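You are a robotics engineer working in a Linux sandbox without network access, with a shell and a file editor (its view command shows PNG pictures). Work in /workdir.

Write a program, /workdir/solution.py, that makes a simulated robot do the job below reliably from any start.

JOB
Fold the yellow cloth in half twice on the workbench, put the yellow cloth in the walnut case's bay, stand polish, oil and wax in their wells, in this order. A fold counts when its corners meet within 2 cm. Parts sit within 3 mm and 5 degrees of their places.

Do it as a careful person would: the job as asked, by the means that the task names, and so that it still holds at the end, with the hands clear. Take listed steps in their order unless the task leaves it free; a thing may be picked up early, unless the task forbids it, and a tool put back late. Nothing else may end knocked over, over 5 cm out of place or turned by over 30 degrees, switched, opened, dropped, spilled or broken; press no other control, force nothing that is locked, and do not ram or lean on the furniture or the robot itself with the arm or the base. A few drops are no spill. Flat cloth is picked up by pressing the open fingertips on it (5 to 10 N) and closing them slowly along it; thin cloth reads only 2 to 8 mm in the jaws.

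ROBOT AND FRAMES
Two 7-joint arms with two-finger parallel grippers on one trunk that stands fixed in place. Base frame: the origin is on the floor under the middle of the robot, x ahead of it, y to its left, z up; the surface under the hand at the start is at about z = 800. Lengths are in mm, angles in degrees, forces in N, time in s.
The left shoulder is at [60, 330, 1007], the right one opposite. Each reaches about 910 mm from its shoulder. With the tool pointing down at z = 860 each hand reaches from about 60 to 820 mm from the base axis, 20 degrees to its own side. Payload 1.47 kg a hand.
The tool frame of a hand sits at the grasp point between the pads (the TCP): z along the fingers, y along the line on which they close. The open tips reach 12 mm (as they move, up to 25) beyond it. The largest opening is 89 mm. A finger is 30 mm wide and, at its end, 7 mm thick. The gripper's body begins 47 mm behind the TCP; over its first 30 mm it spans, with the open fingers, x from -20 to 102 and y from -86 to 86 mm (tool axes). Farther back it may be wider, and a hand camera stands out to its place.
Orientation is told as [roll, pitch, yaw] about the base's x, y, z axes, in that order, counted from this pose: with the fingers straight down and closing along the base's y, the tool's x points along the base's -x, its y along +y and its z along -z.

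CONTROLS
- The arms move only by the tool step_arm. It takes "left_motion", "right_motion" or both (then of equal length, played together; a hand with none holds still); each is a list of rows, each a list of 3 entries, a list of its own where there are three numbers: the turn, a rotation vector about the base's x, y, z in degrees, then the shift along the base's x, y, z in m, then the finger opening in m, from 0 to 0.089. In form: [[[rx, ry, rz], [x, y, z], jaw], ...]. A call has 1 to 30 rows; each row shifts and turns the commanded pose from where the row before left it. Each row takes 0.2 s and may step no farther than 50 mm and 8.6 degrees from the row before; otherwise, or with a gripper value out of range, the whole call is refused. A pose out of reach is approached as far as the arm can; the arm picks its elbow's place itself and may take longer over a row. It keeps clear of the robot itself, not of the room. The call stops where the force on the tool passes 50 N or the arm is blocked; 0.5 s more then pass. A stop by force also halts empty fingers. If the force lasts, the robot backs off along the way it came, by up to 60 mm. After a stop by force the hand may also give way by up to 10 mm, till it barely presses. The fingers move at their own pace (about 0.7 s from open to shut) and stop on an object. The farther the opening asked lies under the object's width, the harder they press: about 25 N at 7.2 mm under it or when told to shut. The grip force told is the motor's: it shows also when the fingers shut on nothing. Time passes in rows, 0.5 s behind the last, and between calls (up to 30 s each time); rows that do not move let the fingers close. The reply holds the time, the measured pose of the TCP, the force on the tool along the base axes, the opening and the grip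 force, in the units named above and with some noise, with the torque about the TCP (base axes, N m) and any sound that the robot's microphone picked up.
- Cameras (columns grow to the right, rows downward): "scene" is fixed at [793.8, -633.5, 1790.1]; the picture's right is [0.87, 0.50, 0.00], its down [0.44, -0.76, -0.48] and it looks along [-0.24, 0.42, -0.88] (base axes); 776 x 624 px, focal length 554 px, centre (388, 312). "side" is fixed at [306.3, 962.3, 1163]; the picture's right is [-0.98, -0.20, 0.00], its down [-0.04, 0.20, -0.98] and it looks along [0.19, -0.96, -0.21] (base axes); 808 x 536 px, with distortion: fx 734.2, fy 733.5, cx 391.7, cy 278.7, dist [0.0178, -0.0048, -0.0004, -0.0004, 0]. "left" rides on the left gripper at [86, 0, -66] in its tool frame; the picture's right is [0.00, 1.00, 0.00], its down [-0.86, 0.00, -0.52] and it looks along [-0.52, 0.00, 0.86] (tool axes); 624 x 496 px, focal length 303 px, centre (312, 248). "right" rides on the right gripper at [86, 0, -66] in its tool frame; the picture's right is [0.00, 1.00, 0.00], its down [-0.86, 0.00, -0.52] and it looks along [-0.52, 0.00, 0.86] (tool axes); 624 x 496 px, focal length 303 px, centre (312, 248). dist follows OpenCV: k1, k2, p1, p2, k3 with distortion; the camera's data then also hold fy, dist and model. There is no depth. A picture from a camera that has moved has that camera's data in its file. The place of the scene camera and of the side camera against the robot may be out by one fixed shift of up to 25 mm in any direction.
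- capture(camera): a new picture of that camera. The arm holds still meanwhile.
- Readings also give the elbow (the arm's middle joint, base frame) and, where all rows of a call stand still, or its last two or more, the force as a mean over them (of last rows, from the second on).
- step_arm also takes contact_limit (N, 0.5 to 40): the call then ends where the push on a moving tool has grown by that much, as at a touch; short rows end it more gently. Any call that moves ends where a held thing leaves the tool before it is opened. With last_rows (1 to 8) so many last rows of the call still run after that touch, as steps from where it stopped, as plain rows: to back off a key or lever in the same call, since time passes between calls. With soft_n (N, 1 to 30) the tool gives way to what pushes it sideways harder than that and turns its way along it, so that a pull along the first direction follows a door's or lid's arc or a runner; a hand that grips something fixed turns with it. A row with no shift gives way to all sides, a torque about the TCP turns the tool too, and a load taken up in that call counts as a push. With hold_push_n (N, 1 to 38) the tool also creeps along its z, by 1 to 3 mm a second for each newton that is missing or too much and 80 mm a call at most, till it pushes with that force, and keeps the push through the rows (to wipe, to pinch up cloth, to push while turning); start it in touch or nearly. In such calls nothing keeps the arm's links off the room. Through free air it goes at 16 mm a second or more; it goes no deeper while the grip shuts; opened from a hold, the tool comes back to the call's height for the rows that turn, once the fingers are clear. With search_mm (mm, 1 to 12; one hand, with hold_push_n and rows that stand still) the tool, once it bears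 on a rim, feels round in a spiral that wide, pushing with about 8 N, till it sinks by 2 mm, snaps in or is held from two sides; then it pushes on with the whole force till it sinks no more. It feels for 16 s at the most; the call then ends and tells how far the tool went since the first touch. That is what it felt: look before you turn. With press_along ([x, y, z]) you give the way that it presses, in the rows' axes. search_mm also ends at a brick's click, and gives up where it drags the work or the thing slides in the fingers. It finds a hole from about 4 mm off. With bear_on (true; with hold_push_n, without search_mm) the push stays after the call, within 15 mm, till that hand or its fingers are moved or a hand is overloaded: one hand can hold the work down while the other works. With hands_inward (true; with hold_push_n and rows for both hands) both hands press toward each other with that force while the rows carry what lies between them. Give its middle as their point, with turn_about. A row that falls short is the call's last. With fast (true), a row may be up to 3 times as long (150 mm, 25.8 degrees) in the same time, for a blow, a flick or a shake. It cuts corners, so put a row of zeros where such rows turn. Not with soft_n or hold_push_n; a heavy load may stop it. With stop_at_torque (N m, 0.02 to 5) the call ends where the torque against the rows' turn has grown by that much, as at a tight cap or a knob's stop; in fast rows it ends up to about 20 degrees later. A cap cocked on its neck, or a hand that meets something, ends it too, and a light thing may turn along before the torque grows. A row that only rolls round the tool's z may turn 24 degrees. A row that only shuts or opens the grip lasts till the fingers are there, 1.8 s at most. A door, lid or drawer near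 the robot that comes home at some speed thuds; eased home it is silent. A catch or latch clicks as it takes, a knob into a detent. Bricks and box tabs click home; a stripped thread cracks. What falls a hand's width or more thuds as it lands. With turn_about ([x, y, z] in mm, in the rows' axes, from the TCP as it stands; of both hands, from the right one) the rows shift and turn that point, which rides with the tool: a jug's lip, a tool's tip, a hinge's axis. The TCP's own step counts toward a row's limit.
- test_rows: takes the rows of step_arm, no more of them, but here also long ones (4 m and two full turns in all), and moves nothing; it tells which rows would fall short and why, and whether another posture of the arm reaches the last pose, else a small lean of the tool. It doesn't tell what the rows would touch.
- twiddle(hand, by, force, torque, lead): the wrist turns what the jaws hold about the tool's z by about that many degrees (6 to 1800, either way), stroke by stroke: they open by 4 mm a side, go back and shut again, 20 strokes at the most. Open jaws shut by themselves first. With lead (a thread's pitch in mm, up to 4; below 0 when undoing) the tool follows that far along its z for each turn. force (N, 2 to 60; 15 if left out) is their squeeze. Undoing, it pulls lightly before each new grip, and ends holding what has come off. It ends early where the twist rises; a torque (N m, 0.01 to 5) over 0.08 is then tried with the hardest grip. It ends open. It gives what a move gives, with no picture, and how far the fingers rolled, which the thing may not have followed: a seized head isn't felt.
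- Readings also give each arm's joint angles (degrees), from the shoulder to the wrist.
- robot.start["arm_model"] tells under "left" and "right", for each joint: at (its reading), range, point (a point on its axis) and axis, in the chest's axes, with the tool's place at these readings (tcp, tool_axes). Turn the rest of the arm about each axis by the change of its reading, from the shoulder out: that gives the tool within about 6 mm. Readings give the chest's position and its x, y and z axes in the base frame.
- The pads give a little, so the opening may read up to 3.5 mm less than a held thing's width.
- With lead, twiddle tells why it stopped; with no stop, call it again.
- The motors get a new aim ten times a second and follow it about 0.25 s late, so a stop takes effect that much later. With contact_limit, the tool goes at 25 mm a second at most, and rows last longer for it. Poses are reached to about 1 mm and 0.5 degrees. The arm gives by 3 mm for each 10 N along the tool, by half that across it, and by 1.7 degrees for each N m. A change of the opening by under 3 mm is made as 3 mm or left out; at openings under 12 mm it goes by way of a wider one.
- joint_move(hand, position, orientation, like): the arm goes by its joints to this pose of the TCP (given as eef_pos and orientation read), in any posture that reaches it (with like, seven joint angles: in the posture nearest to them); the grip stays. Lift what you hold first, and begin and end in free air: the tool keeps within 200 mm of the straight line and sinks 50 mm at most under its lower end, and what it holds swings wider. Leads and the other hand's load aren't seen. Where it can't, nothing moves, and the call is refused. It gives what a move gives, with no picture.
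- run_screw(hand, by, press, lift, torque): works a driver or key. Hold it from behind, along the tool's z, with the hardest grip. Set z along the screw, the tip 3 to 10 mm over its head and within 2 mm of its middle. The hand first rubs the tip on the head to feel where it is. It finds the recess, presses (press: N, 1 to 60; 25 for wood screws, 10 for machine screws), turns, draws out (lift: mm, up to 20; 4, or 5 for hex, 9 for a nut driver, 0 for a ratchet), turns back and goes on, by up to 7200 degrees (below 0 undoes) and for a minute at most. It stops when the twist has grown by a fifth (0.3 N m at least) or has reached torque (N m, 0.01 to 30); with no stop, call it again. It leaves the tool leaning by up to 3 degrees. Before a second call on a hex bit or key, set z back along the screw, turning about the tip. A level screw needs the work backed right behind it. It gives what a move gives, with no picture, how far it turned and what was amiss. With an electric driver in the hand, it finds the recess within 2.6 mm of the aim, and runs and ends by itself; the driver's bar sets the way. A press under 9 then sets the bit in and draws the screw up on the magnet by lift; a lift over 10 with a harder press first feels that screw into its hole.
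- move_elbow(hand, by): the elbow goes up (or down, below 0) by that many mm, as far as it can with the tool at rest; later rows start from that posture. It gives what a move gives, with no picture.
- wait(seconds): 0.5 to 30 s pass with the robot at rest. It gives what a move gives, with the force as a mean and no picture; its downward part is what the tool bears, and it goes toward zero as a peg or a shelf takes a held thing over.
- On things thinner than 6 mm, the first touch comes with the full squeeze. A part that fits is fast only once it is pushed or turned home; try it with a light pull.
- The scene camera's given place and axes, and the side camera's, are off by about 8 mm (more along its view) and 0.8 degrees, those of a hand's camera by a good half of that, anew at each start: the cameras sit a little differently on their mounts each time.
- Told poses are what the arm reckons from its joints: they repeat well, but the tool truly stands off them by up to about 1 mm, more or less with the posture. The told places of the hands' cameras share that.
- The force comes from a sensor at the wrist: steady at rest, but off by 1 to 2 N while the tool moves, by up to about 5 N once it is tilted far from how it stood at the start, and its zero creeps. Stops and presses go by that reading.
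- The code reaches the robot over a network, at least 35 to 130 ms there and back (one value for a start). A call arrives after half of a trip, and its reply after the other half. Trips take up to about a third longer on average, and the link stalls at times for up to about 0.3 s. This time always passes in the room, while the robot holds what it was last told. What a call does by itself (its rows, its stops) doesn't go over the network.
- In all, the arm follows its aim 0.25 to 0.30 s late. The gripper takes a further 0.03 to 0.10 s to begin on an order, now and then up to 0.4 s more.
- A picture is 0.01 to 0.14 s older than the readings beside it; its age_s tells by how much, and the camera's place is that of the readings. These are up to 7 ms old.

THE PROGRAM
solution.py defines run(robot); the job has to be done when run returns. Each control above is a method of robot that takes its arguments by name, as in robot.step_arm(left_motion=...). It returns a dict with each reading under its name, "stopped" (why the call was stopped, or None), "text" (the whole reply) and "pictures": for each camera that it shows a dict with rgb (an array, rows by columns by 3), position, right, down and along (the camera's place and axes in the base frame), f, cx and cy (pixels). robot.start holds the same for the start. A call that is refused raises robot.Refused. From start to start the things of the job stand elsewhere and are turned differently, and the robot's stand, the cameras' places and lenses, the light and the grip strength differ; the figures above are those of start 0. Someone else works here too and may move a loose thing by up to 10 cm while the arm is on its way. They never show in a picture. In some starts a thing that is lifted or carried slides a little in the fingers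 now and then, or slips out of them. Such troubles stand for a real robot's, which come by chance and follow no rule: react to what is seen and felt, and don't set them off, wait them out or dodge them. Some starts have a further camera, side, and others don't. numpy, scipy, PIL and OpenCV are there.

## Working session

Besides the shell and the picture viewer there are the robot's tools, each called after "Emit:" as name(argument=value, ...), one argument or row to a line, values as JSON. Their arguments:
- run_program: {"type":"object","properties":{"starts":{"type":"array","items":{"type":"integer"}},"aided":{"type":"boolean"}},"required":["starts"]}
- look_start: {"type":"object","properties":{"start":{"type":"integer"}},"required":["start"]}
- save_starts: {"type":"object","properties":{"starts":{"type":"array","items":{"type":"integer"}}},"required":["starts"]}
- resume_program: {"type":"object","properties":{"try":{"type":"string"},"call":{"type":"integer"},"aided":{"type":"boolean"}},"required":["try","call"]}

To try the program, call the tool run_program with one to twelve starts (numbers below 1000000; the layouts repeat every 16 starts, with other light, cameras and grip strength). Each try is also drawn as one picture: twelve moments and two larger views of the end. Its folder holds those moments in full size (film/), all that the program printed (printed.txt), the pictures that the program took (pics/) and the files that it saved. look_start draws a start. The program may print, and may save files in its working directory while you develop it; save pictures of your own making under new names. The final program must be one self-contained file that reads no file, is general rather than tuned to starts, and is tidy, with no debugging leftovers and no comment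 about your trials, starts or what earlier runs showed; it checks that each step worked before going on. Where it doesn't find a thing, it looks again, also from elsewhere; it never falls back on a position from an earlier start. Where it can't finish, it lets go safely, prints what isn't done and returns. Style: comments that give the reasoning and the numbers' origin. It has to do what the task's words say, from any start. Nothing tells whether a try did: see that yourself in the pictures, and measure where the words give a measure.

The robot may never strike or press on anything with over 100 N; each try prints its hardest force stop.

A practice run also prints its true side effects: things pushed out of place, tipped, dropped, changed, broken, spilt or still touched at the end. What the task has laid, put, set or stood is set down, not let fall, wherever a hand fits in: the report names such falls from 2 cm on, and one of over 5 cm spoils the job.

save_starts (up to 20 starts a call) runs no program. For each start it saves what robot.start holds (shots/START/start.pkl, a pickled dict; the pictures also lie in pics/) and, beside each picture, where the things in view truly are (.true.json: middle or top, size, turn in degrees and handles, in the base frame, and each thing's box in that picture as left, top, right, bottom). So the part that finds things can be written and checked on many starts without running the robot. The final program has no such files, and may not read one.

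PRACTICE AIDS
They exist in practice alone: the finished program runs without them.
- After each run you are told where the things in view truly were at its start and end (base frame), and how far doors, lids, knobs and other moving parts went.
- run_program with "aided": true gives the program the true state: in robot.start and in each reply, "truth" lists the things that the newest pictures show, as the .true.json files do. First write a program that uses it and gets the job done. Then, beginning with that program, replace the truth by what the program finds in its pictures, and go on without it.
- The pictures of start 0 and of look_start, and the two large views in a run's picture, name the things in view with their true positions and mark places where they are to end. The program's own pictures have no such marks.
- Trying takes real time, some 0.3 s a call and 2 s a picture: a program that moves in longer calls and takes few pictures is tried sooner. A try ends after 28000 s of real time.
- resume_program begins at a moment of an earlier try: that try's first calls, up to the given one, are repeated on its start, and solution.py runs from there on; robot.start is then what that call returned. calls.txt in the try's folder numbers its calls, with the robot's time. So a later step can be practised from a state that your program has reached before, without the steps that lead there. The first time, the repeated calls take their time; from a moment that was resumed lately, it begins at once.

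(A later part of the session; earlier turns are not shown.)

View /workdir/v/a.png

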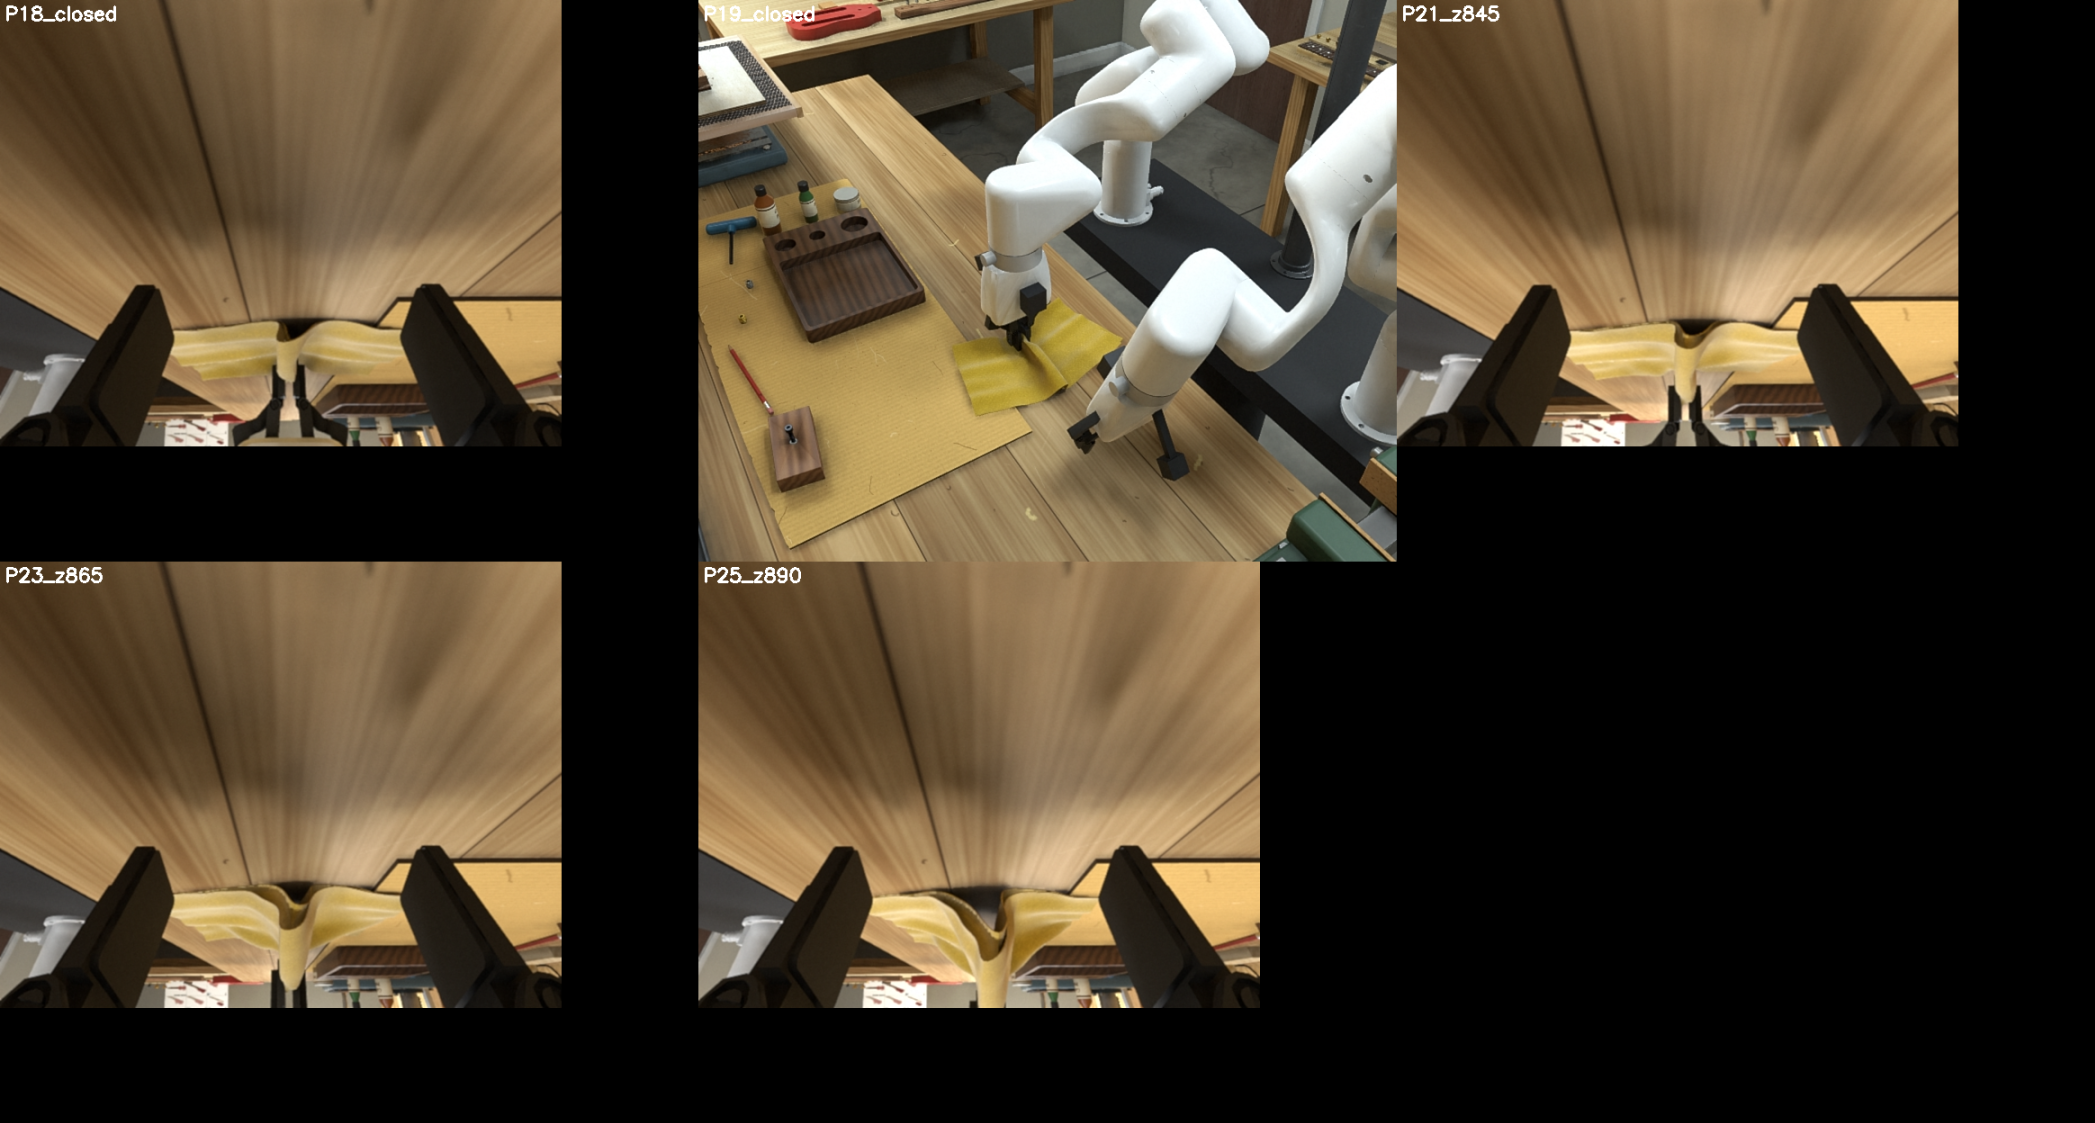

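```bash
cd /workdir && ls && cat mk.sh && wc -l parts/* && cat parts/a_core.py
```

```text
an1.py
an2.py
an3.py
an4.py
e1.py
e10.py
e11.py
e12.py
e13.py
e2.py
e3.py
e4.py
e5.py
e6.py
e7.py
e8.py
e9.py
ecommon.py
geo.py
lib.py
log.txt
m1.py
mk.sh
mock.py
mont.py
old
parts
pics
pk.py
runs
seq.py
shots
show.sh
solution.py
start0
t1.py
t10.py
t11.py
t12.py
t13.py
t2.py
t3.py
t4.py
t5.py
t6.py
t7.py
t8.py
t9.py
v
x1.py
x2.py
x3.py
x4.py
xcommon.py
#!/bin/bash
# mk.sh experiment.py ["extra code"]
( cat parts/a_core.py parts/dev.py parts/dev2.py parts/c_see.py parts/d_rigid.py parts/e_shop.py parts/f_cloth.py parts/g_*.py 2>/dev/null; echo "$2"; cat $1 ) > solution.py; python3 -m pyflakes solution.py 2>/dev/null | grep -v imported; python3 -c "import ast;ast.parse(open('solution.py').read())"
  316 parts/a_core.py
  137 parts/c_see.py
  102 parts/d_rigid.py
   24 parts/dev.py
   19 parts/dev2.py
   82 parts/e_shop.py
  323 parts/f_cloth.py
  176 parts/g_parts.py
 1179 total
import itertools
import re
from collections import namedtuple

import cv2
import numpy as np
from scipy.ndimage import gaussian_filter1d, minimum_filter1d
from scipy.optimize import least_squares
from scipy.spatial.transform import Rotation

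HANDS = ("left", "right")
SHOULDER = {"left": np.array([60.0, 330.0, 1007.0]), "right": np.array([60.0, -330.0, 1007.0])}
DOWN = np.diag([-1.0, 1.0, -1.0])   # tool axes at roll = pitch = yaw = 0
UP = np.array([0.0, 0.0, 1.0])
CAMERA = np.array([86.0, 0.0, -66.0])
OPEN = 89.0
TIP = 25.0          # the nearly shut fingertips lie this far beyond the TCP
BENCH, CARDBOARD = 800.0, 804.0
REST = BENCH + TIP  # the TCP's height when the fingertips touch the bench
CLOTH = 289.0
GAP = 30.0          # the hanging cloth, some 30 mm thick, is lowered this far in front of the bench
# The case's own frame: first along its length toward the wells, then away from the robot.
CASE, BAY, BAY_MIDDLE = np.array([284.0, 200.0]), np.array([190.0, 184.0]), np.array([-40.0, 0.0])
CASE_TOP, CASE_FLOOR = 832.0, 812.0
# Heights count from a part's foot: `shoulder` is where its colour shows from above, `grip` where the
# TCP takes it so that the fingertips end above the case and the gripper's body above the other parts.
Part = namedtuple("Part", "name width height cap shoulder grip well seat colour")
PARTS = (Part("polish", 35.0, 100.0, 19.3, 74.0, 62.0, 37.4, (99.3, 67.7), (-0.2, 0.37, 1.0)),
         Part("oil", 27.0, 85.0, 19.3, 60.0, 64.0, 29.4, (99.3, 9.7), (-1.0, -0.55, -0.35)),
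         Part("wax", 48.0, 37.0, 47.3, 37.0, 45.0, 50.5, (99.3, -60.3), (-0.2, -0.14, -0.45)))


def vec(*values):
    return np.array(values, float)


def unit(v):
    return v / max(np.linalg.norm(v), 1e-9)


def at(xy, z):
    return vec(xy[0], xy[1], z)


def heading(v):
    return float(np.degrees(np.arctan2(v[1], v[0])))


def direction(degrees):
    return vec(np.cos(np.radians(degrees)), np.sin(np.radians(degrees)))


def left_of(v):
    return vec(-v[1], v[0])


def wrap(degrees, period=360.0):
    return (degrees + period / 2) % period - period / 2


def euler(roll, pitch, yaw):
    return Rotation.from_euler("xyz", [roll, pitch, yaw], degrees=True).as_matrix() @ DOWN


def turn(rotvec):
    return Rotation.from_rotvec(rotvec, degrees=True).as_matrix()


def turn_between(a, b):
    return Rotation.from_matrix(b @ a.T).as_rotvec(degrees=True)


def stretch(hand, p, axes):
    """Distance from the shoulder to the wrist. By the arm model the wrist lies 247 mm behind
    the TCP and 76 mm beside the tool's axis, and at most 649 mm from the shoulder."""
    back = p - 247 * axes[:, 2] - SHOULDER[hand]
    along = back @ axes[:, 2]
    return np.hypot(along, np.linalg.norm(back - along * axes[:, 2]) - 76)


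def leaned(hand, p, axes):
    """The tool's axes, leaned away from the shoulder just enough to keep p in easy reach."""
    out = unit((p - SHOULDER[hand])[:2])
    hinge = vec(out[1], -out[0], 0)
    low, high = 0.0, 70.0
    if stretch(hand, p, axes) <= 630:
        return axes
    for _ in range(10):
        middle = (low + high) / 2
        if stretch(hand, p, turn(hinge * middle) @ axes) > 630:
            low = middle
        else:
            high = middle
    return turn(hinge * high) @ axes


def azimuth(hand, p):
    return heading(np.asarray(p)[:2] - SHOULDER[hand][:2])


class Arms:
    """Moves the two hands through way points and keeps the newest readings.

    A hand's aim is the array x, y, z, roll, pitch, yaw, jaw. The yaw is not wrapped: the last
    joint's stop lies where the yaw equals the hand's azimuth from its shoulder, so yaws are kept
    between that and a full turn more, and a move never winds through the stop."""
    FIELDS = {"roll": 3, "pitch": 4, "yaw": 5, "jaw": 6}

    def __init__(self, robot):
        self.robot, self.now = robot, robot.start
        self.aim, self.sent, self.left_over = {}, {}, {}
        for hand in HANDS:
            p, (roll, pitch, yaw) = self.position(hand), self.now[hand + "_orientation"]
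            joint = self.now[hand + "_joint angles"][6] * (1 if hand == "left" else -1)
            guess = azimuth(hand, p) + 180 + joint
            jaw = 0.0 if self.width(hand) < 12 else min(OPEN, self.width(hand))
            self.aim[hand] = vec(*p, roll, pitch, guess + wrap(yaw - guess), jaw)
            self.sent[hand] = (p, self.axes(hand))

    def position(self, hand):
        return vec(*self.now[hand + "_eef_pos"])

    def axes(self, hand):
        return euler(*self.now[hand + "_orientation"])

    def force(self, hand):
        return vec(*self.now[hand + "_force"])

    def width(self, hand):
        return self.now[hand + "_gripper_width"]

    def way(self, hand, points):
        aims = [self.aim[hand].copy()]
        for point in points:
            aim = aims[-1].copy()
            if "p" in point:
                aim[:3] = point["p"]
            if "z" in point:
                aim[2] = point["z"]
            for name, index in self.FIELDS.items():
                aim[index] = point.get(name, aim[index])
            aims.append(aim)
        return aims

    @staticmethod
    def pose(hand, aim):
        return aim[:3].copy(), leaned(hand, aim[:3], euler(*aim[3:6]))

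    def leg(self, hand, start, a, b, count):
        """Poses and openings of `count` even rows from aim a to aim b; the hand is at `start`."""
        first = self.pose(hand, a)
        shift, twist = start[0] - first[0], turn_between(first[1], start[1])
        steps = []
        for t in np.arange(1, count + 1) / count:
            aim = a + (b - a) * t
            p, axes = self.pose(hand, aim)
            steps.append((p + shift * (1 - t), turn(twist * (1 - t)) @ axes, aim))
        return steps

    @staticmethod
    def rows(start, steps):
        rows, (p, axes) = [], start
        for q, new, aim in steps:
            rows.append([turn_between(axes, new).tolist(), ((q - p) / 1000).tolist(),
                         float(np.clip(aim[6], 0, OPEN)) / 1000])
            p, axes = q, new
        return rows

    def move(self, plan, pace=48.0, spin=8.4, **options):
        """plan: {hand: [way point, ...]}, the hands' way points being reached together. A way
        point names what changes (p, z, roll, pitch, yaw, jaw) and may set its own pace (mm a row)
        or least number of rows. Returns why the move stopped, or None. `left_over` then holds the
        way points that were not reached."""
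        legs = max(len(points) for points in plan.values())
        plan = {hand: list(points) + [{}] * (legs - len(points)) for hand, points in plan.items()}
        aims = {hand: self.way(hand, points) for hand, points in plan.items()}
        steps, ends = {hand: [] for hand in plan}, []
        for k in range(legs):
            count = max(points[k].get("rows", 1) for points in plan.values())
            longest = min(points[k].get("pace", pace) for points in plan.values())
            starts = {hand: steps[hand][-1][:2] if k else self.sent[hand] for hand in plan}
            while True:
                new = {hand: self.leg(hand, starts[hand], aims[hand][k], aims[hand][k + 1], count)
                       for hand in plan}
                excess = max(max(np.linalg.norm(row[0]) / spin, 1000 * np.linalg.norm(row[1]) / longest)
                             for hand in plan for row in self.rows(starts[hand], new[hand]))
                if excess <= 1.0001:
                    break
                count = max(count + 1, int(count * excess))
            for hand in plan:
                steps[hand] += new[hand]
            ends.append(count + (ends[-1] if ends else 0))
        rows = {hand: self.rows(self.sent[hand], steps[hand]) for hand in plan}
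        stopped, done = None, ends[-1]
        for first in range(0, ends[-1], 30):
            self.now = self.robot.step_arm(
                **{hand + "_motion": rows[hand][first:first + 30] for hand in plan}, **options)
            stopped = self.now["stopped"]
            if stopped:
                row = re.search(r"row (\d+)", stopped)
                done = min(first + int(row.group(1)), ends[-1]) if row else first + 1
                break
        reached = int(np.searchsorted(ends, done))
        self.left_over = {hand: [dict(point, p=aim[:3], **{name: aim[i] for name, i in self.FIELDS.items()})
                                 for point, aim in zip(plan[hand][reached:], aims[hand][reached + 1:])]
                          for hand in plan}
        for hand in plan:
            *self.sent[hand], self.aim[hand] = steps[hand][done - 1]
            # After a stop, or short of a pose, the robot counts on from where the tool is. Under
            # load the tool stands off its order by up to 0.3 mm for each newton.
            slack = 2.0 + 0.5 * np.linalg.norm(self.force(hand))
            astray = np.linalg.norm(self.position(hand) - self.sent[hand][0]) > slack
            askew = np.linalg.norm(turn_between(self.axes(hand), self.sent[hand][1])) > slack * 0.6
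            if "hold_push_n" in options and not stopped:
                self.aim[hand][2] = self.sent[hand][0][2] = self.position(hand)[2] - 0.6 * options["hold_push_n"]
            elif stopped or astray or askew:
                self.sent[hand] = (self.position(hand), self.axes(hand))
                self.aim[hand][:3] = self.position(hand)
        return stopped

    def travel(self, plan):
        """A move through free air that goes on where a hand falls short or loses its load.
        Tells whether the hands arrived."""
        goals = {hand: self.pose(hand, self.way(hand, points)[-1]) for hand, points in plan.items()}
        for _ in range(4):
            stopped = self.move(plan)
            if stopped and "left the tool" not in stopped:
                return False
            if not stopped and all(np.linalg.norm(self.position(hand) - p) < 3.5
                                   and np.linalg.norm(turn_between(self.axes(hand), axes)) < 2.5
                                   for hand, (p, axes) in goals.items()):
                return True
            plan = self.left_over
        return False

    def yaw_for(self, hand, p, yaw, period=180.0, prefer=None):
        """Of the yaws that equal `yaw` up to `period`, the one nearest to `prefer` (the present
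        one if not given) among those at least 20 degrees off the last joint's stop."""
        middle = azimuth(hand, p) + 180
        prefer = self.aim[hand][5] if prefer is None else prefer
        options = middle + wrap(yaw - middle, period) + period * np.arange(-360 // period, 360 // period + 1)
        return float(min(options, key=lambda y: (max(abs(y - middle), 160), abs(y - prefer))))


class View:
    """A picture with its camera; maps between pixels and points of the base frame."""

    def __init__(self, picture, correction=None):
        self.picture, self.rgb = picture, np.ascontiguousarray(picture["rgb"])
        self.origin = np.array(picture["position"], float)
        self.axes = np.array([picture[k] for k in ("right", "down", "along")], float).T
        self.matrix = np.array([[picture["f"], 0, picture["cx"]],
                                [0, picture.get("fy", picture["f"]), picture["cy"]], [0, 0, 1]], float)
        self.dist = np.array(picture.get("dist", np.zeros(5)), float)
        if correction is not None:
            self.origin = self.origin + self.axes @ correction[:3]
            self.axes = self.axes @ turn(correction[3:6])

    def pixels(self, points):
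        local = (np.asarray(points, float) - self.origin) @ self.axes
        depth = np.maximum(local[..., 2], 1e-3)
        x, y = local[..., 0] / depth, local[..., 1] / depth
        k1, k2, p1, p2, k3 = self.dist
        r2 = np.minimum(x * x + y * y, 4.0)
        gain = 1 + r2 * (k1 + r2 * (k2 + r2 * k3))
        x, y = (x * gain + 2 * p1 * x * y + p2 * (r2 + 2 * x * x),
                y * gain + p1 * (r2 + 2 * y * y) + 2 * p2 * x * y)
        return np.stack([x, y], -1) * np.diag(self.matrix)[:2] + self.matrix[:2, 2]

    def rays(self, pixels):
        flat = cv2.undistortPoints(np.asarray(pixels, float).reshape(-1, 1, 2), self.matrix, self.dist)
        return np.c_[flat[:, 0], np.ones(len(flat))] @ self.axes.T

    def hidden(self):
        """The pixels that a hand's own open fingers and body cover: what is dark and joined to
        the picture's lower rim, and the lowest rows."""
        rows = len(self.rgb)
        dark = (cv2.GaussianBlur(self.rgb, (0, 0), 1.5).max(2) < 0.42 * np.percentile(self.rgb.max(2), 80))
        dark[:rows // 2] = False
        dark[int(0.88 * rows):] = True
        _, labels = cv2.connectedComponents(dark.astype(np.uint8))
        return cv2.dilate((labels == labels[-1, 0]).astype(np.uint8), np.ones((5, 5))) > 0

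    def clear(self):
        """1 where the picture shows the room, away from its rim and the hand; else 0."""
        return cv2.erode((~self.hidden()).astype(np.float32), np.ones((7, 7)), borderValue=0)

    def on_plane(self, pixels, z):
        rays = self.rays(pixels)
        return self.origin[:2] + rays[:, :2] * ((z - self.origin[2]) / rays[:, 2])[:, None]


class Grid:
    """A map of a level rectangle, seen from above with x up and y to the left."""

    def __init__(self, centre, half, step=1.0):
        half = np.broadcast_to(half, 2)
        self.top, self.step = np.asarray(centre, float)[:2] + half, step
        self.shape = tuple((2 * half / step).astype(int) + 1)

    def places(self, cells):
        """Base x, y of (column, row) cells."""
        return self.top - np.asarray(cells, float)[..., ::-1] * self.step

    def cells(self, places):
        return ((self.top - np.asarray(places, float)[..., :2]) / self.step)[..., ::-1]

    def all_places(self):
        return self.places(np.stack(np.meshgrid(np.arange(self.shape[1]), np.arange(self.shape[0])), -1))

    def draw(self, view, z, image=None):
        """The view's picture, or an image of its size, as it falls on the plane at height z."""
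        places = self.all_places()
        pixels = view.pixels(np.dstack([places, np.full(self.shape, z)])).astype(np.float32)
        return cv2.remap(view.rgb if image is None else image, pixels[..., 0], pixels[..., 1], cv2.INTER_LINEAR)
```

```bash
cd /workdir && cat parts/f_cloth.py
```

```text
def outward_of(hand):
    return 1 if hand == "left" else -1


def span(side):
    return np.linalg.norm(side.end - side.start)


def corners_of(sides):
    """Each corner's place, and the direction in which it points."""
    return [(sides[k].start, unit(sides[k].outward + sides[k - 1].outward)) for k in range(4)]


def strain(spots):
    """By how many millimetres upright hands would have to overreach to get to these spots."""
    return sum(max(stretch(hand, at(spot, REST), DOWN) - 630, 0) for hand, spot in spots.items())


class Folder:
    """Spreads the cloth, folds it twice and draws it into the bay."""
    HELD = 0.9          # a pleat of one layer reads 1.9 mm in the jaws, empty jaws about 0

    def __init__(self, shop):
        self.shop, self.arms = shop, shop.arms
        # The cloth is worked on left of the case, as near the robot's middle as there is room.
        self.edge = shop.case[1] + CASE[0] / 2
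        self.spot = vec(shop.front + 180, max(self.edge + 235, 0))
        self.place = self.spot + vec(170, 200)
        self.held, self.missed = [], []     # where the hands last let go, and where they got no hold
        self.chance = np.random.default_rng(0)

    def outline(self, distance=480):
        """The cloth's whole outline, seen from above where it was last known to be."""
        looks, partial = [self.place] + [self.spot + vec(100, y) for y in (0, 300, -300)], None
        for _ in range(7):
            if not looks:
                break
            target = looks.pop(0)
            hand = "left" if target[1] > self.spot[1] + 120 else "right"
            view = self.shop.look(hand, at(target, BENCH), distance)
            found, whole = cloth_outline(view, target)
            if found is not None:
                self.place = rectangle(found)[0]
                if whole or partial is not None and distance > 520:
                    shot(view, found)  #D
                    return evenly(found)
                looks.insert(0, self.place)
                partial = found
            distance = 520 if distance < 520 else 540
        raise Unfinished("the cloth was not found")

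    def reach_down(self, plan):
        """Moves the hands that are named, and keeps the other one out of their way."""
        idle = {hand: [self.shop.aside(hand, self.spot[1] - 100)] for hand in HANDS if hand not in plan}
        return self.arms.travel({**plan, **idle})

    @staticmethod
    def above(hand, spot, yaw):
        """Where the TCP has to be for the fingertips to come down on a spot."""
        return spot - TIP * leaned(hand, at(spot, REST), euler(0, 0, yaw))[:2, 2]

    def pinch(self, spots, yaws, width, push=6):
        """Presses the open fingertips on the cloth and shuts them. Tells whether all hands hold it."""
        arms = self.arms
        if not self.reach_down({hand: [dict(p=at(self.above(hand, spot, yaws[hand]), 890), roll=0, pitch=0,
                                            yaw=yaws[hand], jaw=width)] for hand, spot in spots.items()}):
            self.missed += spots.values()
            return False
        arms.move({hand: [dict(z=836, pace=28)] for hand in spots})
        arms.move({hand: [dict(rows=6)] for hand in spots}, hold_push_n=push)
        arms.move({hand: [dict(jaw=0, rows=2)] for hand in spots}, hold_push_n=push)
        arms.move({hand: [dict(z=842)] for hand in spots})
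        empty = [spot for hand, spot in spots.items() if arms.width(hand) < self.HELD]
        if empty:
            self.missed += empty
            self.let_go(spots)
        return not empty

    def let_go(self, hands, jaw=36):
        self.arms.move({hand: [dict(jaw=jaw), dict(z=self.arms.aim[hand][2] + 75, pace=38)] for hand in hands})

    def swing(self, middle, z, line=90):
        """Brings both hands up to z, then to a line of this heading about `middle`. They keep their
        distance and turn with the line between them."""
        left, right = (self.arms.aim[hand] for hand in HANDS)
        start, between = (left[:2] + right[:2]) / 2, left[:2] - right[:2]
        angle, half = wrap(line - heading(between)), np.linalg.norm(between) / 2
        legs = 1 + int(abs(angle) / 15)
        self.arms.travel({hand: [dict(z=z, pace=40)] + [
            dict(p=at(start + (middle - start) * t + outward_of(hand) * half * direction(heading(between) + angle * t), z),
                 yaw=self.arms.aim[hand][5] + angle * t, pace=40) for t in np.arange(1, legs + 1) / legs]
            for hand in HANDS})

    def sweep(self, hands, toward, way):
        """Takes the hands through (distance along `toward`, height of the fingertips) pairs."""
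        self.arms.travel({hand: [dict(rows=2)] + [dict(p=at(self.arms.aim[hand][:2] + toward * s, REST + h), pace=28)
                                                  for s, h in way] for hand in hands})
        self.held, self.missed = [self.arms.aim[hand][:2].copy() for hand in hands], []

    def lay(self, hands, toward, length, run, height=8):
        """Lays down what hangs `length` long from the fingertips while the hands go `run` along
        `toward`. The hem is drawn along as it touches, so that it trails and is not tucked under."""
        self.sweep(hands, toward, ((0.6 * (run - length) + 15, length - 20), (run - 35, height + 22), (run, height)))

    def draw_on(self, hands, length, run, height=8):
        """Lowers what hangs `length` long from the fingertips in front of the bench, and draws it
        `run` far on over the edge. The edge combs out corners that are turned under."""
        high = length - 70
        self.sweep(hands, vec(1, 0), ((0, high), (high + GAP, max(0.2 * high + 12, height)), (run, height)))

    def smooth(self, corners):
        """Strokes shut fingertips out toward corners, given as {hand: (place, outward)}, and presses these flat."""
        arms, plan = self.arms, {}
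        for hand, (place, outward) in corners.items():
            yaw = arms.yaw_for(hand, place, 0, period=1, prefer=180 + 90 * outward_of(hand))
            end = self.above(hand, place - outward * 14, yaw)
            plan[hand] = [dict(p=at(end - outward * 60, 890), roll=0, pitch=0, yaw=yaw, jaw=0),
                          dict(z=834, pace=28), dict(p=at(end, 832), pace=14)]
        self.reach_down(plan)
        arms.move({hand: [dict(rows=5)] for hand in corners}, hold_push_n=3)
        arms.move({hand: [dict(z=890, pace=35)] for hand in corners})

    def smooth_all(self, corners):
        """Smooths the corners, two at a time where the hands have room."""
        corners = sorted(corners, key=lambda corner: -corner[0][0])
        while corners:
            pair = sorted(corners[:2], key=lambda corner: -corner[0][1])
            if len(pair) == 2 and pair[0][0][1] - pair[1][0][1] > 230:
                self.smooth(dict(zip(HANDS, pair)))
                del corners[:2]
            else:
                corner = corners.pop(0)
                self.smooth({"left" if corner[0][1] > 120 else "right": corner})

    def doubt(self, place):
        return sum(np.linalg.norm(place - spot) < 60 for spot in self.missed)

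    def trailed(self, place):
        """What hung lowest is most often a corner, and lies farthest from where the hands let go."""
        return min([250] + [np.linalg.norm(place - p) for p in self.held]) / 250

    def hang(self, tip):
        """Hangs the cloth from one tip and lays it down at full length: its own corners then jut out."""
        doubt = self.doubt(tip.place)
        spot = tip.place + tip.inward * (27 + 12 * doubt)
        yaw = self.arms.yaw_for("left", spot, heading(tip.inward) + 90 + 70 * doubt, prefer=150)
        if self.pinch({"left": spot}, {"left": yaw}, 44):
            toward = direction(80)
            self.arms.travel({"left": [dict(z=1050), dict(p=at(self.spot - toward * 235, 1225), yaw=170)]})
            self.lay(["left"], toward, 370, 430)
            self.let_go(["left"])
            self.place = self.spot

    def shake_out(self, spots, outward, is_hem):
        """Lifts the cloth by two spots near its rim, which lies `outward` of them, and lays it down."""
        arms = self.arms
        redraw(back=[6, 12, 12])  #D
        line = 90 + wrap(heading(spots["left"] - spots["right"]) - 90)
        yaws = {hand: arms.yaw_for(hand, spots[hand], line, prefer=line + flip) for hand, flip in zip(HANDS, (180, 0))}
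        log('ROUND', is_hem, V['back'], int(line))  #D
        if not self.pinch(spots, yaws, 36):
            return
        # The side that was lifted leads, so the cloth keeps its face and the tail is not turned over.
        onward = outward @ direction(line - 90) > 0
        toward, length = vec(1 if onward else -1, 0), CLOTH - 30 if is_hem else 295
        back, height = V['back'], 24
        start = self.shop.front + (-GAP if onward else 425)
        run = GAP + length + 15 if onward else 330
        self.swing(vec(start, self.spot[1]), REST + length + 25)
        if not is_hem:
            slack = (390 - arms.aim["left"][1] + arms.aim["right"][1]) / 2
            arms.move({hand: [dict(p=arms.aim[hand][:3] + vec(0, outward_of(hand) * slack, 0), pace=10)]
                       for hand in HANDS}, contact_limit=3)
            arms.move({hand: [dict(p=arms.aim[hand][:3] - vec(0, outward_of(hand) * 4, 0))] for hand in HANDS})
        log('LAY', toward[0])  #D
        if onward:
            self.draw_on(HANDS, length, run, height)
        else:
            self.lay(HANDS, toward, length, run, height)
        # The tail lands on a move backward, so that it trails too. Then the fingers open while they
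        # press, the reverse of a pinch, and draw the pleat and the slack flat.
        arms.move({hand: [dict(p=at(arms.aim[hand][:2] - toward * back, 833), pace=8)] for hand in HANDS})
        arms.move({hand: [dict(rows=5)] for hand in HANDS}, hold_push_n=5)
        arms.move({hand: [dict(p=arms.aim[hand][:3] + at(toward * 20, -1.5), jaw=40, rows=5),
                          dict(p=arms.aim[hand][:3] + at(toward * (back + 32), -1.5), pace=9)] for hand in HANDS}, hold_push_n=5)
        arms.move({hand: [dict(z=900, pace=38)] for hand in HANDS})
        self.place = self.spot

    def best_tips(self, rim, found, stale):
        """The two tips most likely to be neighbouring corners of the cloth: their score, the hands'
        spots, and which way the cloth ends. The longer nothing was gained, the more chance decides."""
        pairs = [(0.0, None, None)]
        for ends in itertools.combinations(sorted(found, key=lambda tip: -tip.place[1]), 2):
            # Deep in a square tip two corners may lie on one another; a pinch there takes the upper.
            spots = {hand: tip.place + tip.inward * (33 + 10 * self.doubt(tip.place) + stale * self.chance.uniform(0, 10))
                     for hand, tip in zip(HANDS, ends)}
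            between, apart = spots["left"] - spots["right"], np.linalg.norm(ends[0].place - ends[1].place)
            # Side by side the hands need 115 mm; one behind the other, a camera points inward.
            if apart > 420 or np.linalg.norm(between) < (120 if 70 < heading(between) < 135 else 195):
                continue
            off = min(bulge(rim, *ends), bulge(rim, *ends[::-1]))
            score = (sum(tip.square + 0.5 * self.trailed(tip.place) - 0.5 * self.doubt(tip.place) for tip in ends)
                     + 0.8 * np.exp(-((apart - 280) / 35) ** 2) - min(off, 90) / 150 - strain(spots) / 60
                     + (0.2 + 0.5 * stale) * self.chance.random())
            pairs.append((score, spots, sum(spots.values()) / 2 - rim.mean(0)))
        return max(pairs, key=lambda pair: pair[0])

    def best_hem(self, sides, stale):
        """Of a nearly open cloth, the hands' spots at the side to lift it by, and that side's outward.
        A flap drops open only where it hangs lowest, so this is a whole side across from the faults."""
        options = []
        for side, across in zip(sides, sides[2:] + sides[:2]):
            along = unit(side.end - side.start)
            ends = [side.end - along * 27, side.start + along * 27]
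            near = side.outward[0] < -0.7
            spots = {hand: end - side.outward * (30 + 5 * self.doubt(end))
                     for hand, end in zip(HANDS, ends[::-1] if near else ends)}
            score = (-abs(span(side) - CLOTH) / 15 - side.wobble / 8 + (sum(across.blunt) - sum(side.blunt)) / 15
                     + sum(0.7 * self.trailed(end) - self.doubt(end) for end in ends) - 0.4 * near
                     - strain(spots) / 40 + (0.2 + 0.5 * stale) * self.chance.random())
            options.append((score, spots, side.outward))
        return max(options, key=lambda option: option[0])[1:]

    def spread(self):
        """Lifts, lays and smooths the cloth until it lies flat. Gives its four sides."""
        best, stale, smoothed = 0.0, 0, False
        for attempt in range(30):
            rim = self.outline()
            sides, share = four_sides(rim), area(rim) / CLOTH ** 2
            stale = 0 if share > best + 0.03 else min(stale + 1, 3)
            best = max(best, share)
            nearly_open = sides and share > 0.7 and min(map(span, sides)) > 190 and max(side.wobble for side in sides) < 22
            if sides: log('flat?', share, [int(span(s)) for s in sides], [int(s.wobble) for s in sides], [int(s.blunt[0]) for s in sides])  #D
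            if nearly_open and share > 0.93:
                short = CLOTH - min(map(span, sides))
                blunt = max(max(side.blunt[0], side.wobble) for side in sides)
                if max(short, blunt) < (8 + attempt / 4 if smoothed else 5.5):
                    # The cardboard begins 240 mm behind the front edge; no pinch takes across its step.
                    beyond = max(sides, key=lambda side: -side.outward[1])
                    beyond = (beyond.start[0] + beyond.end[0]) / 2 - self.shop.front - 185
                    if beyond < 20:
                        return sides
                    log('TUG', beyond)  #D
                    self.tug(sides, beyond)
                    continue
                if short < 24 and blunt < 17 and not smoothed:
                    log('SMOOTHING')  #D
                    self.smooth_all(corners_of(sides))
                    smoothed = True
                    continue
            smoothed = False
            if self.arms.now['time'] > V['until']: break  #D
            if nearly_open:
                self.shake_out(*self.best_hem(sides, stale), True)
                continue
            found = tips(rim)
            score, spots, outward = self.best_tips(rim, found, stale)
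            if score > (0.2 if self.held else 1.5):
                self.shake_out(spots, outward, False)
            else:
                middle = rim.mean(0)
                self.hang(max(found, key=lambda tip: tip.square + np.linalg.norm(tip.place - middle) / 200 + self.trailed(tip.place)
                              - 0.4 * self.doubt(tip.place) + self.chance.random() / 3))
        raise Unfinished("the cloth could not be spread")

    def tug(self, sides, by):
        """Presses on the two near corners and draws the flat cloth `by` mm toward the robot."""
        arms, near = self.arms, min(sides, key=lambda side: side.outward[0])
        inward = unit(near.end - near.start) * 25
        spots = dict(zip(HANDS, (near.start + inward, near.end - inward)))
        self.reach_down({hand: [dict(p=at(spot - near.outward * 25, 890), roll=0, pitch=0, jaw=0,
                                     yaw=180 + 90 * outward_of(hand)), dict(z=833, pace=28)] for hand, spot in spots.items()})
        arms.move({hand: [dict(rows=6)] for hand in HANDS}, hold_push_n=5)
        arms.move({hand: [dict(p=arms.aim[hand][:3] - vec(by, 0, 1.5), pace=9)] for hand in HANDS}, hold_push_n=5)
        arms.move({hand: [dict(z=890, pace=35)] for hand in HANDS})
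        self.place = self.place - vec(by, 0)

    def fold_once(self, sides, offset=0):
        """Lifts the cloth by the middles of its left and right hem, so that both halves hang, gives
        it a quarter turn and lays the halves down together."""
        spots = {}
        for hand in HANDS:
            side = max(sides, key=lambda side: outward_of(hand) * side.outward[1])
            spots[hand] = (side.start + side.end) / 2 - side.outward * 18 - vec(offset / 2, 0)
        line = heading(spots["left"] - spots["right"])
        log('M1')  #D
        if not self.pinch(spots, dict.fromkeys(HANDS, line + 180), 40):
            return False
        end = vec(self.shop.front + 175, max(self.edge + 60, -60))
        self.swing(end + vec(0, 220), 985, 0)
        self.lay(HANDS, vec(0, -1), 130, 220)
        self.let_go(HANDS)
        self.place = end + vec(0, 60)
        return True

    def land_packet(self):
        y = (self.arms.aim["left"][1] + self.arms.aim["right"][1]) / 2
        self.swing(vec(self.shop.front - GAP, y), 985)
        self.shop.robot.capture(camera='scene')  #D
        self.draw_on(HANDS, 120, GAP + 185)
        self.let_go(HANDS)
        self.place = vec(self.shop.front + 120, y)

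    def stow(self, sides):
        """Draws the folded cloth over the case's rim into the bay, by the corner where both folds meet."""
        arms, case = self.arms, self.shop.case
        corner, lead = max(corners_of(sides), key=lambda corner: corner[1] @ direction(-20))
        log('CARRY', corner)  #D
        spot = corner - lead * 28
        yaw = arms.yaw_for("right", spot, heading(lead), prefer=200)
        if not self.pinch({"right": spot}, {"right": yaw}, 76):
            return False
        goal = placed(BAY_MIDDLE + vec(56, 56), case)
        yaw += case[2] + 45 - heading(lead)
        along = unit(goal - spot)
        arms.travel({"right": [dict(p=at(spot + along * 15, 872), pace=15), dict(p=at(spot + along * 120, 870), yaw=yaw, pace=18),
                               dict(p=at(goal - along * 20, 870), pace=18)]})
        arms.travel({"right": [dict(p=at(goal, 862), pace=10), dict(z=CASE_FLOOR + TIP + 6, pace=10)]})
        self.let_go(["right"], 30)
        self.place = placed(BAY_MIDDLE, case)
        return True
```

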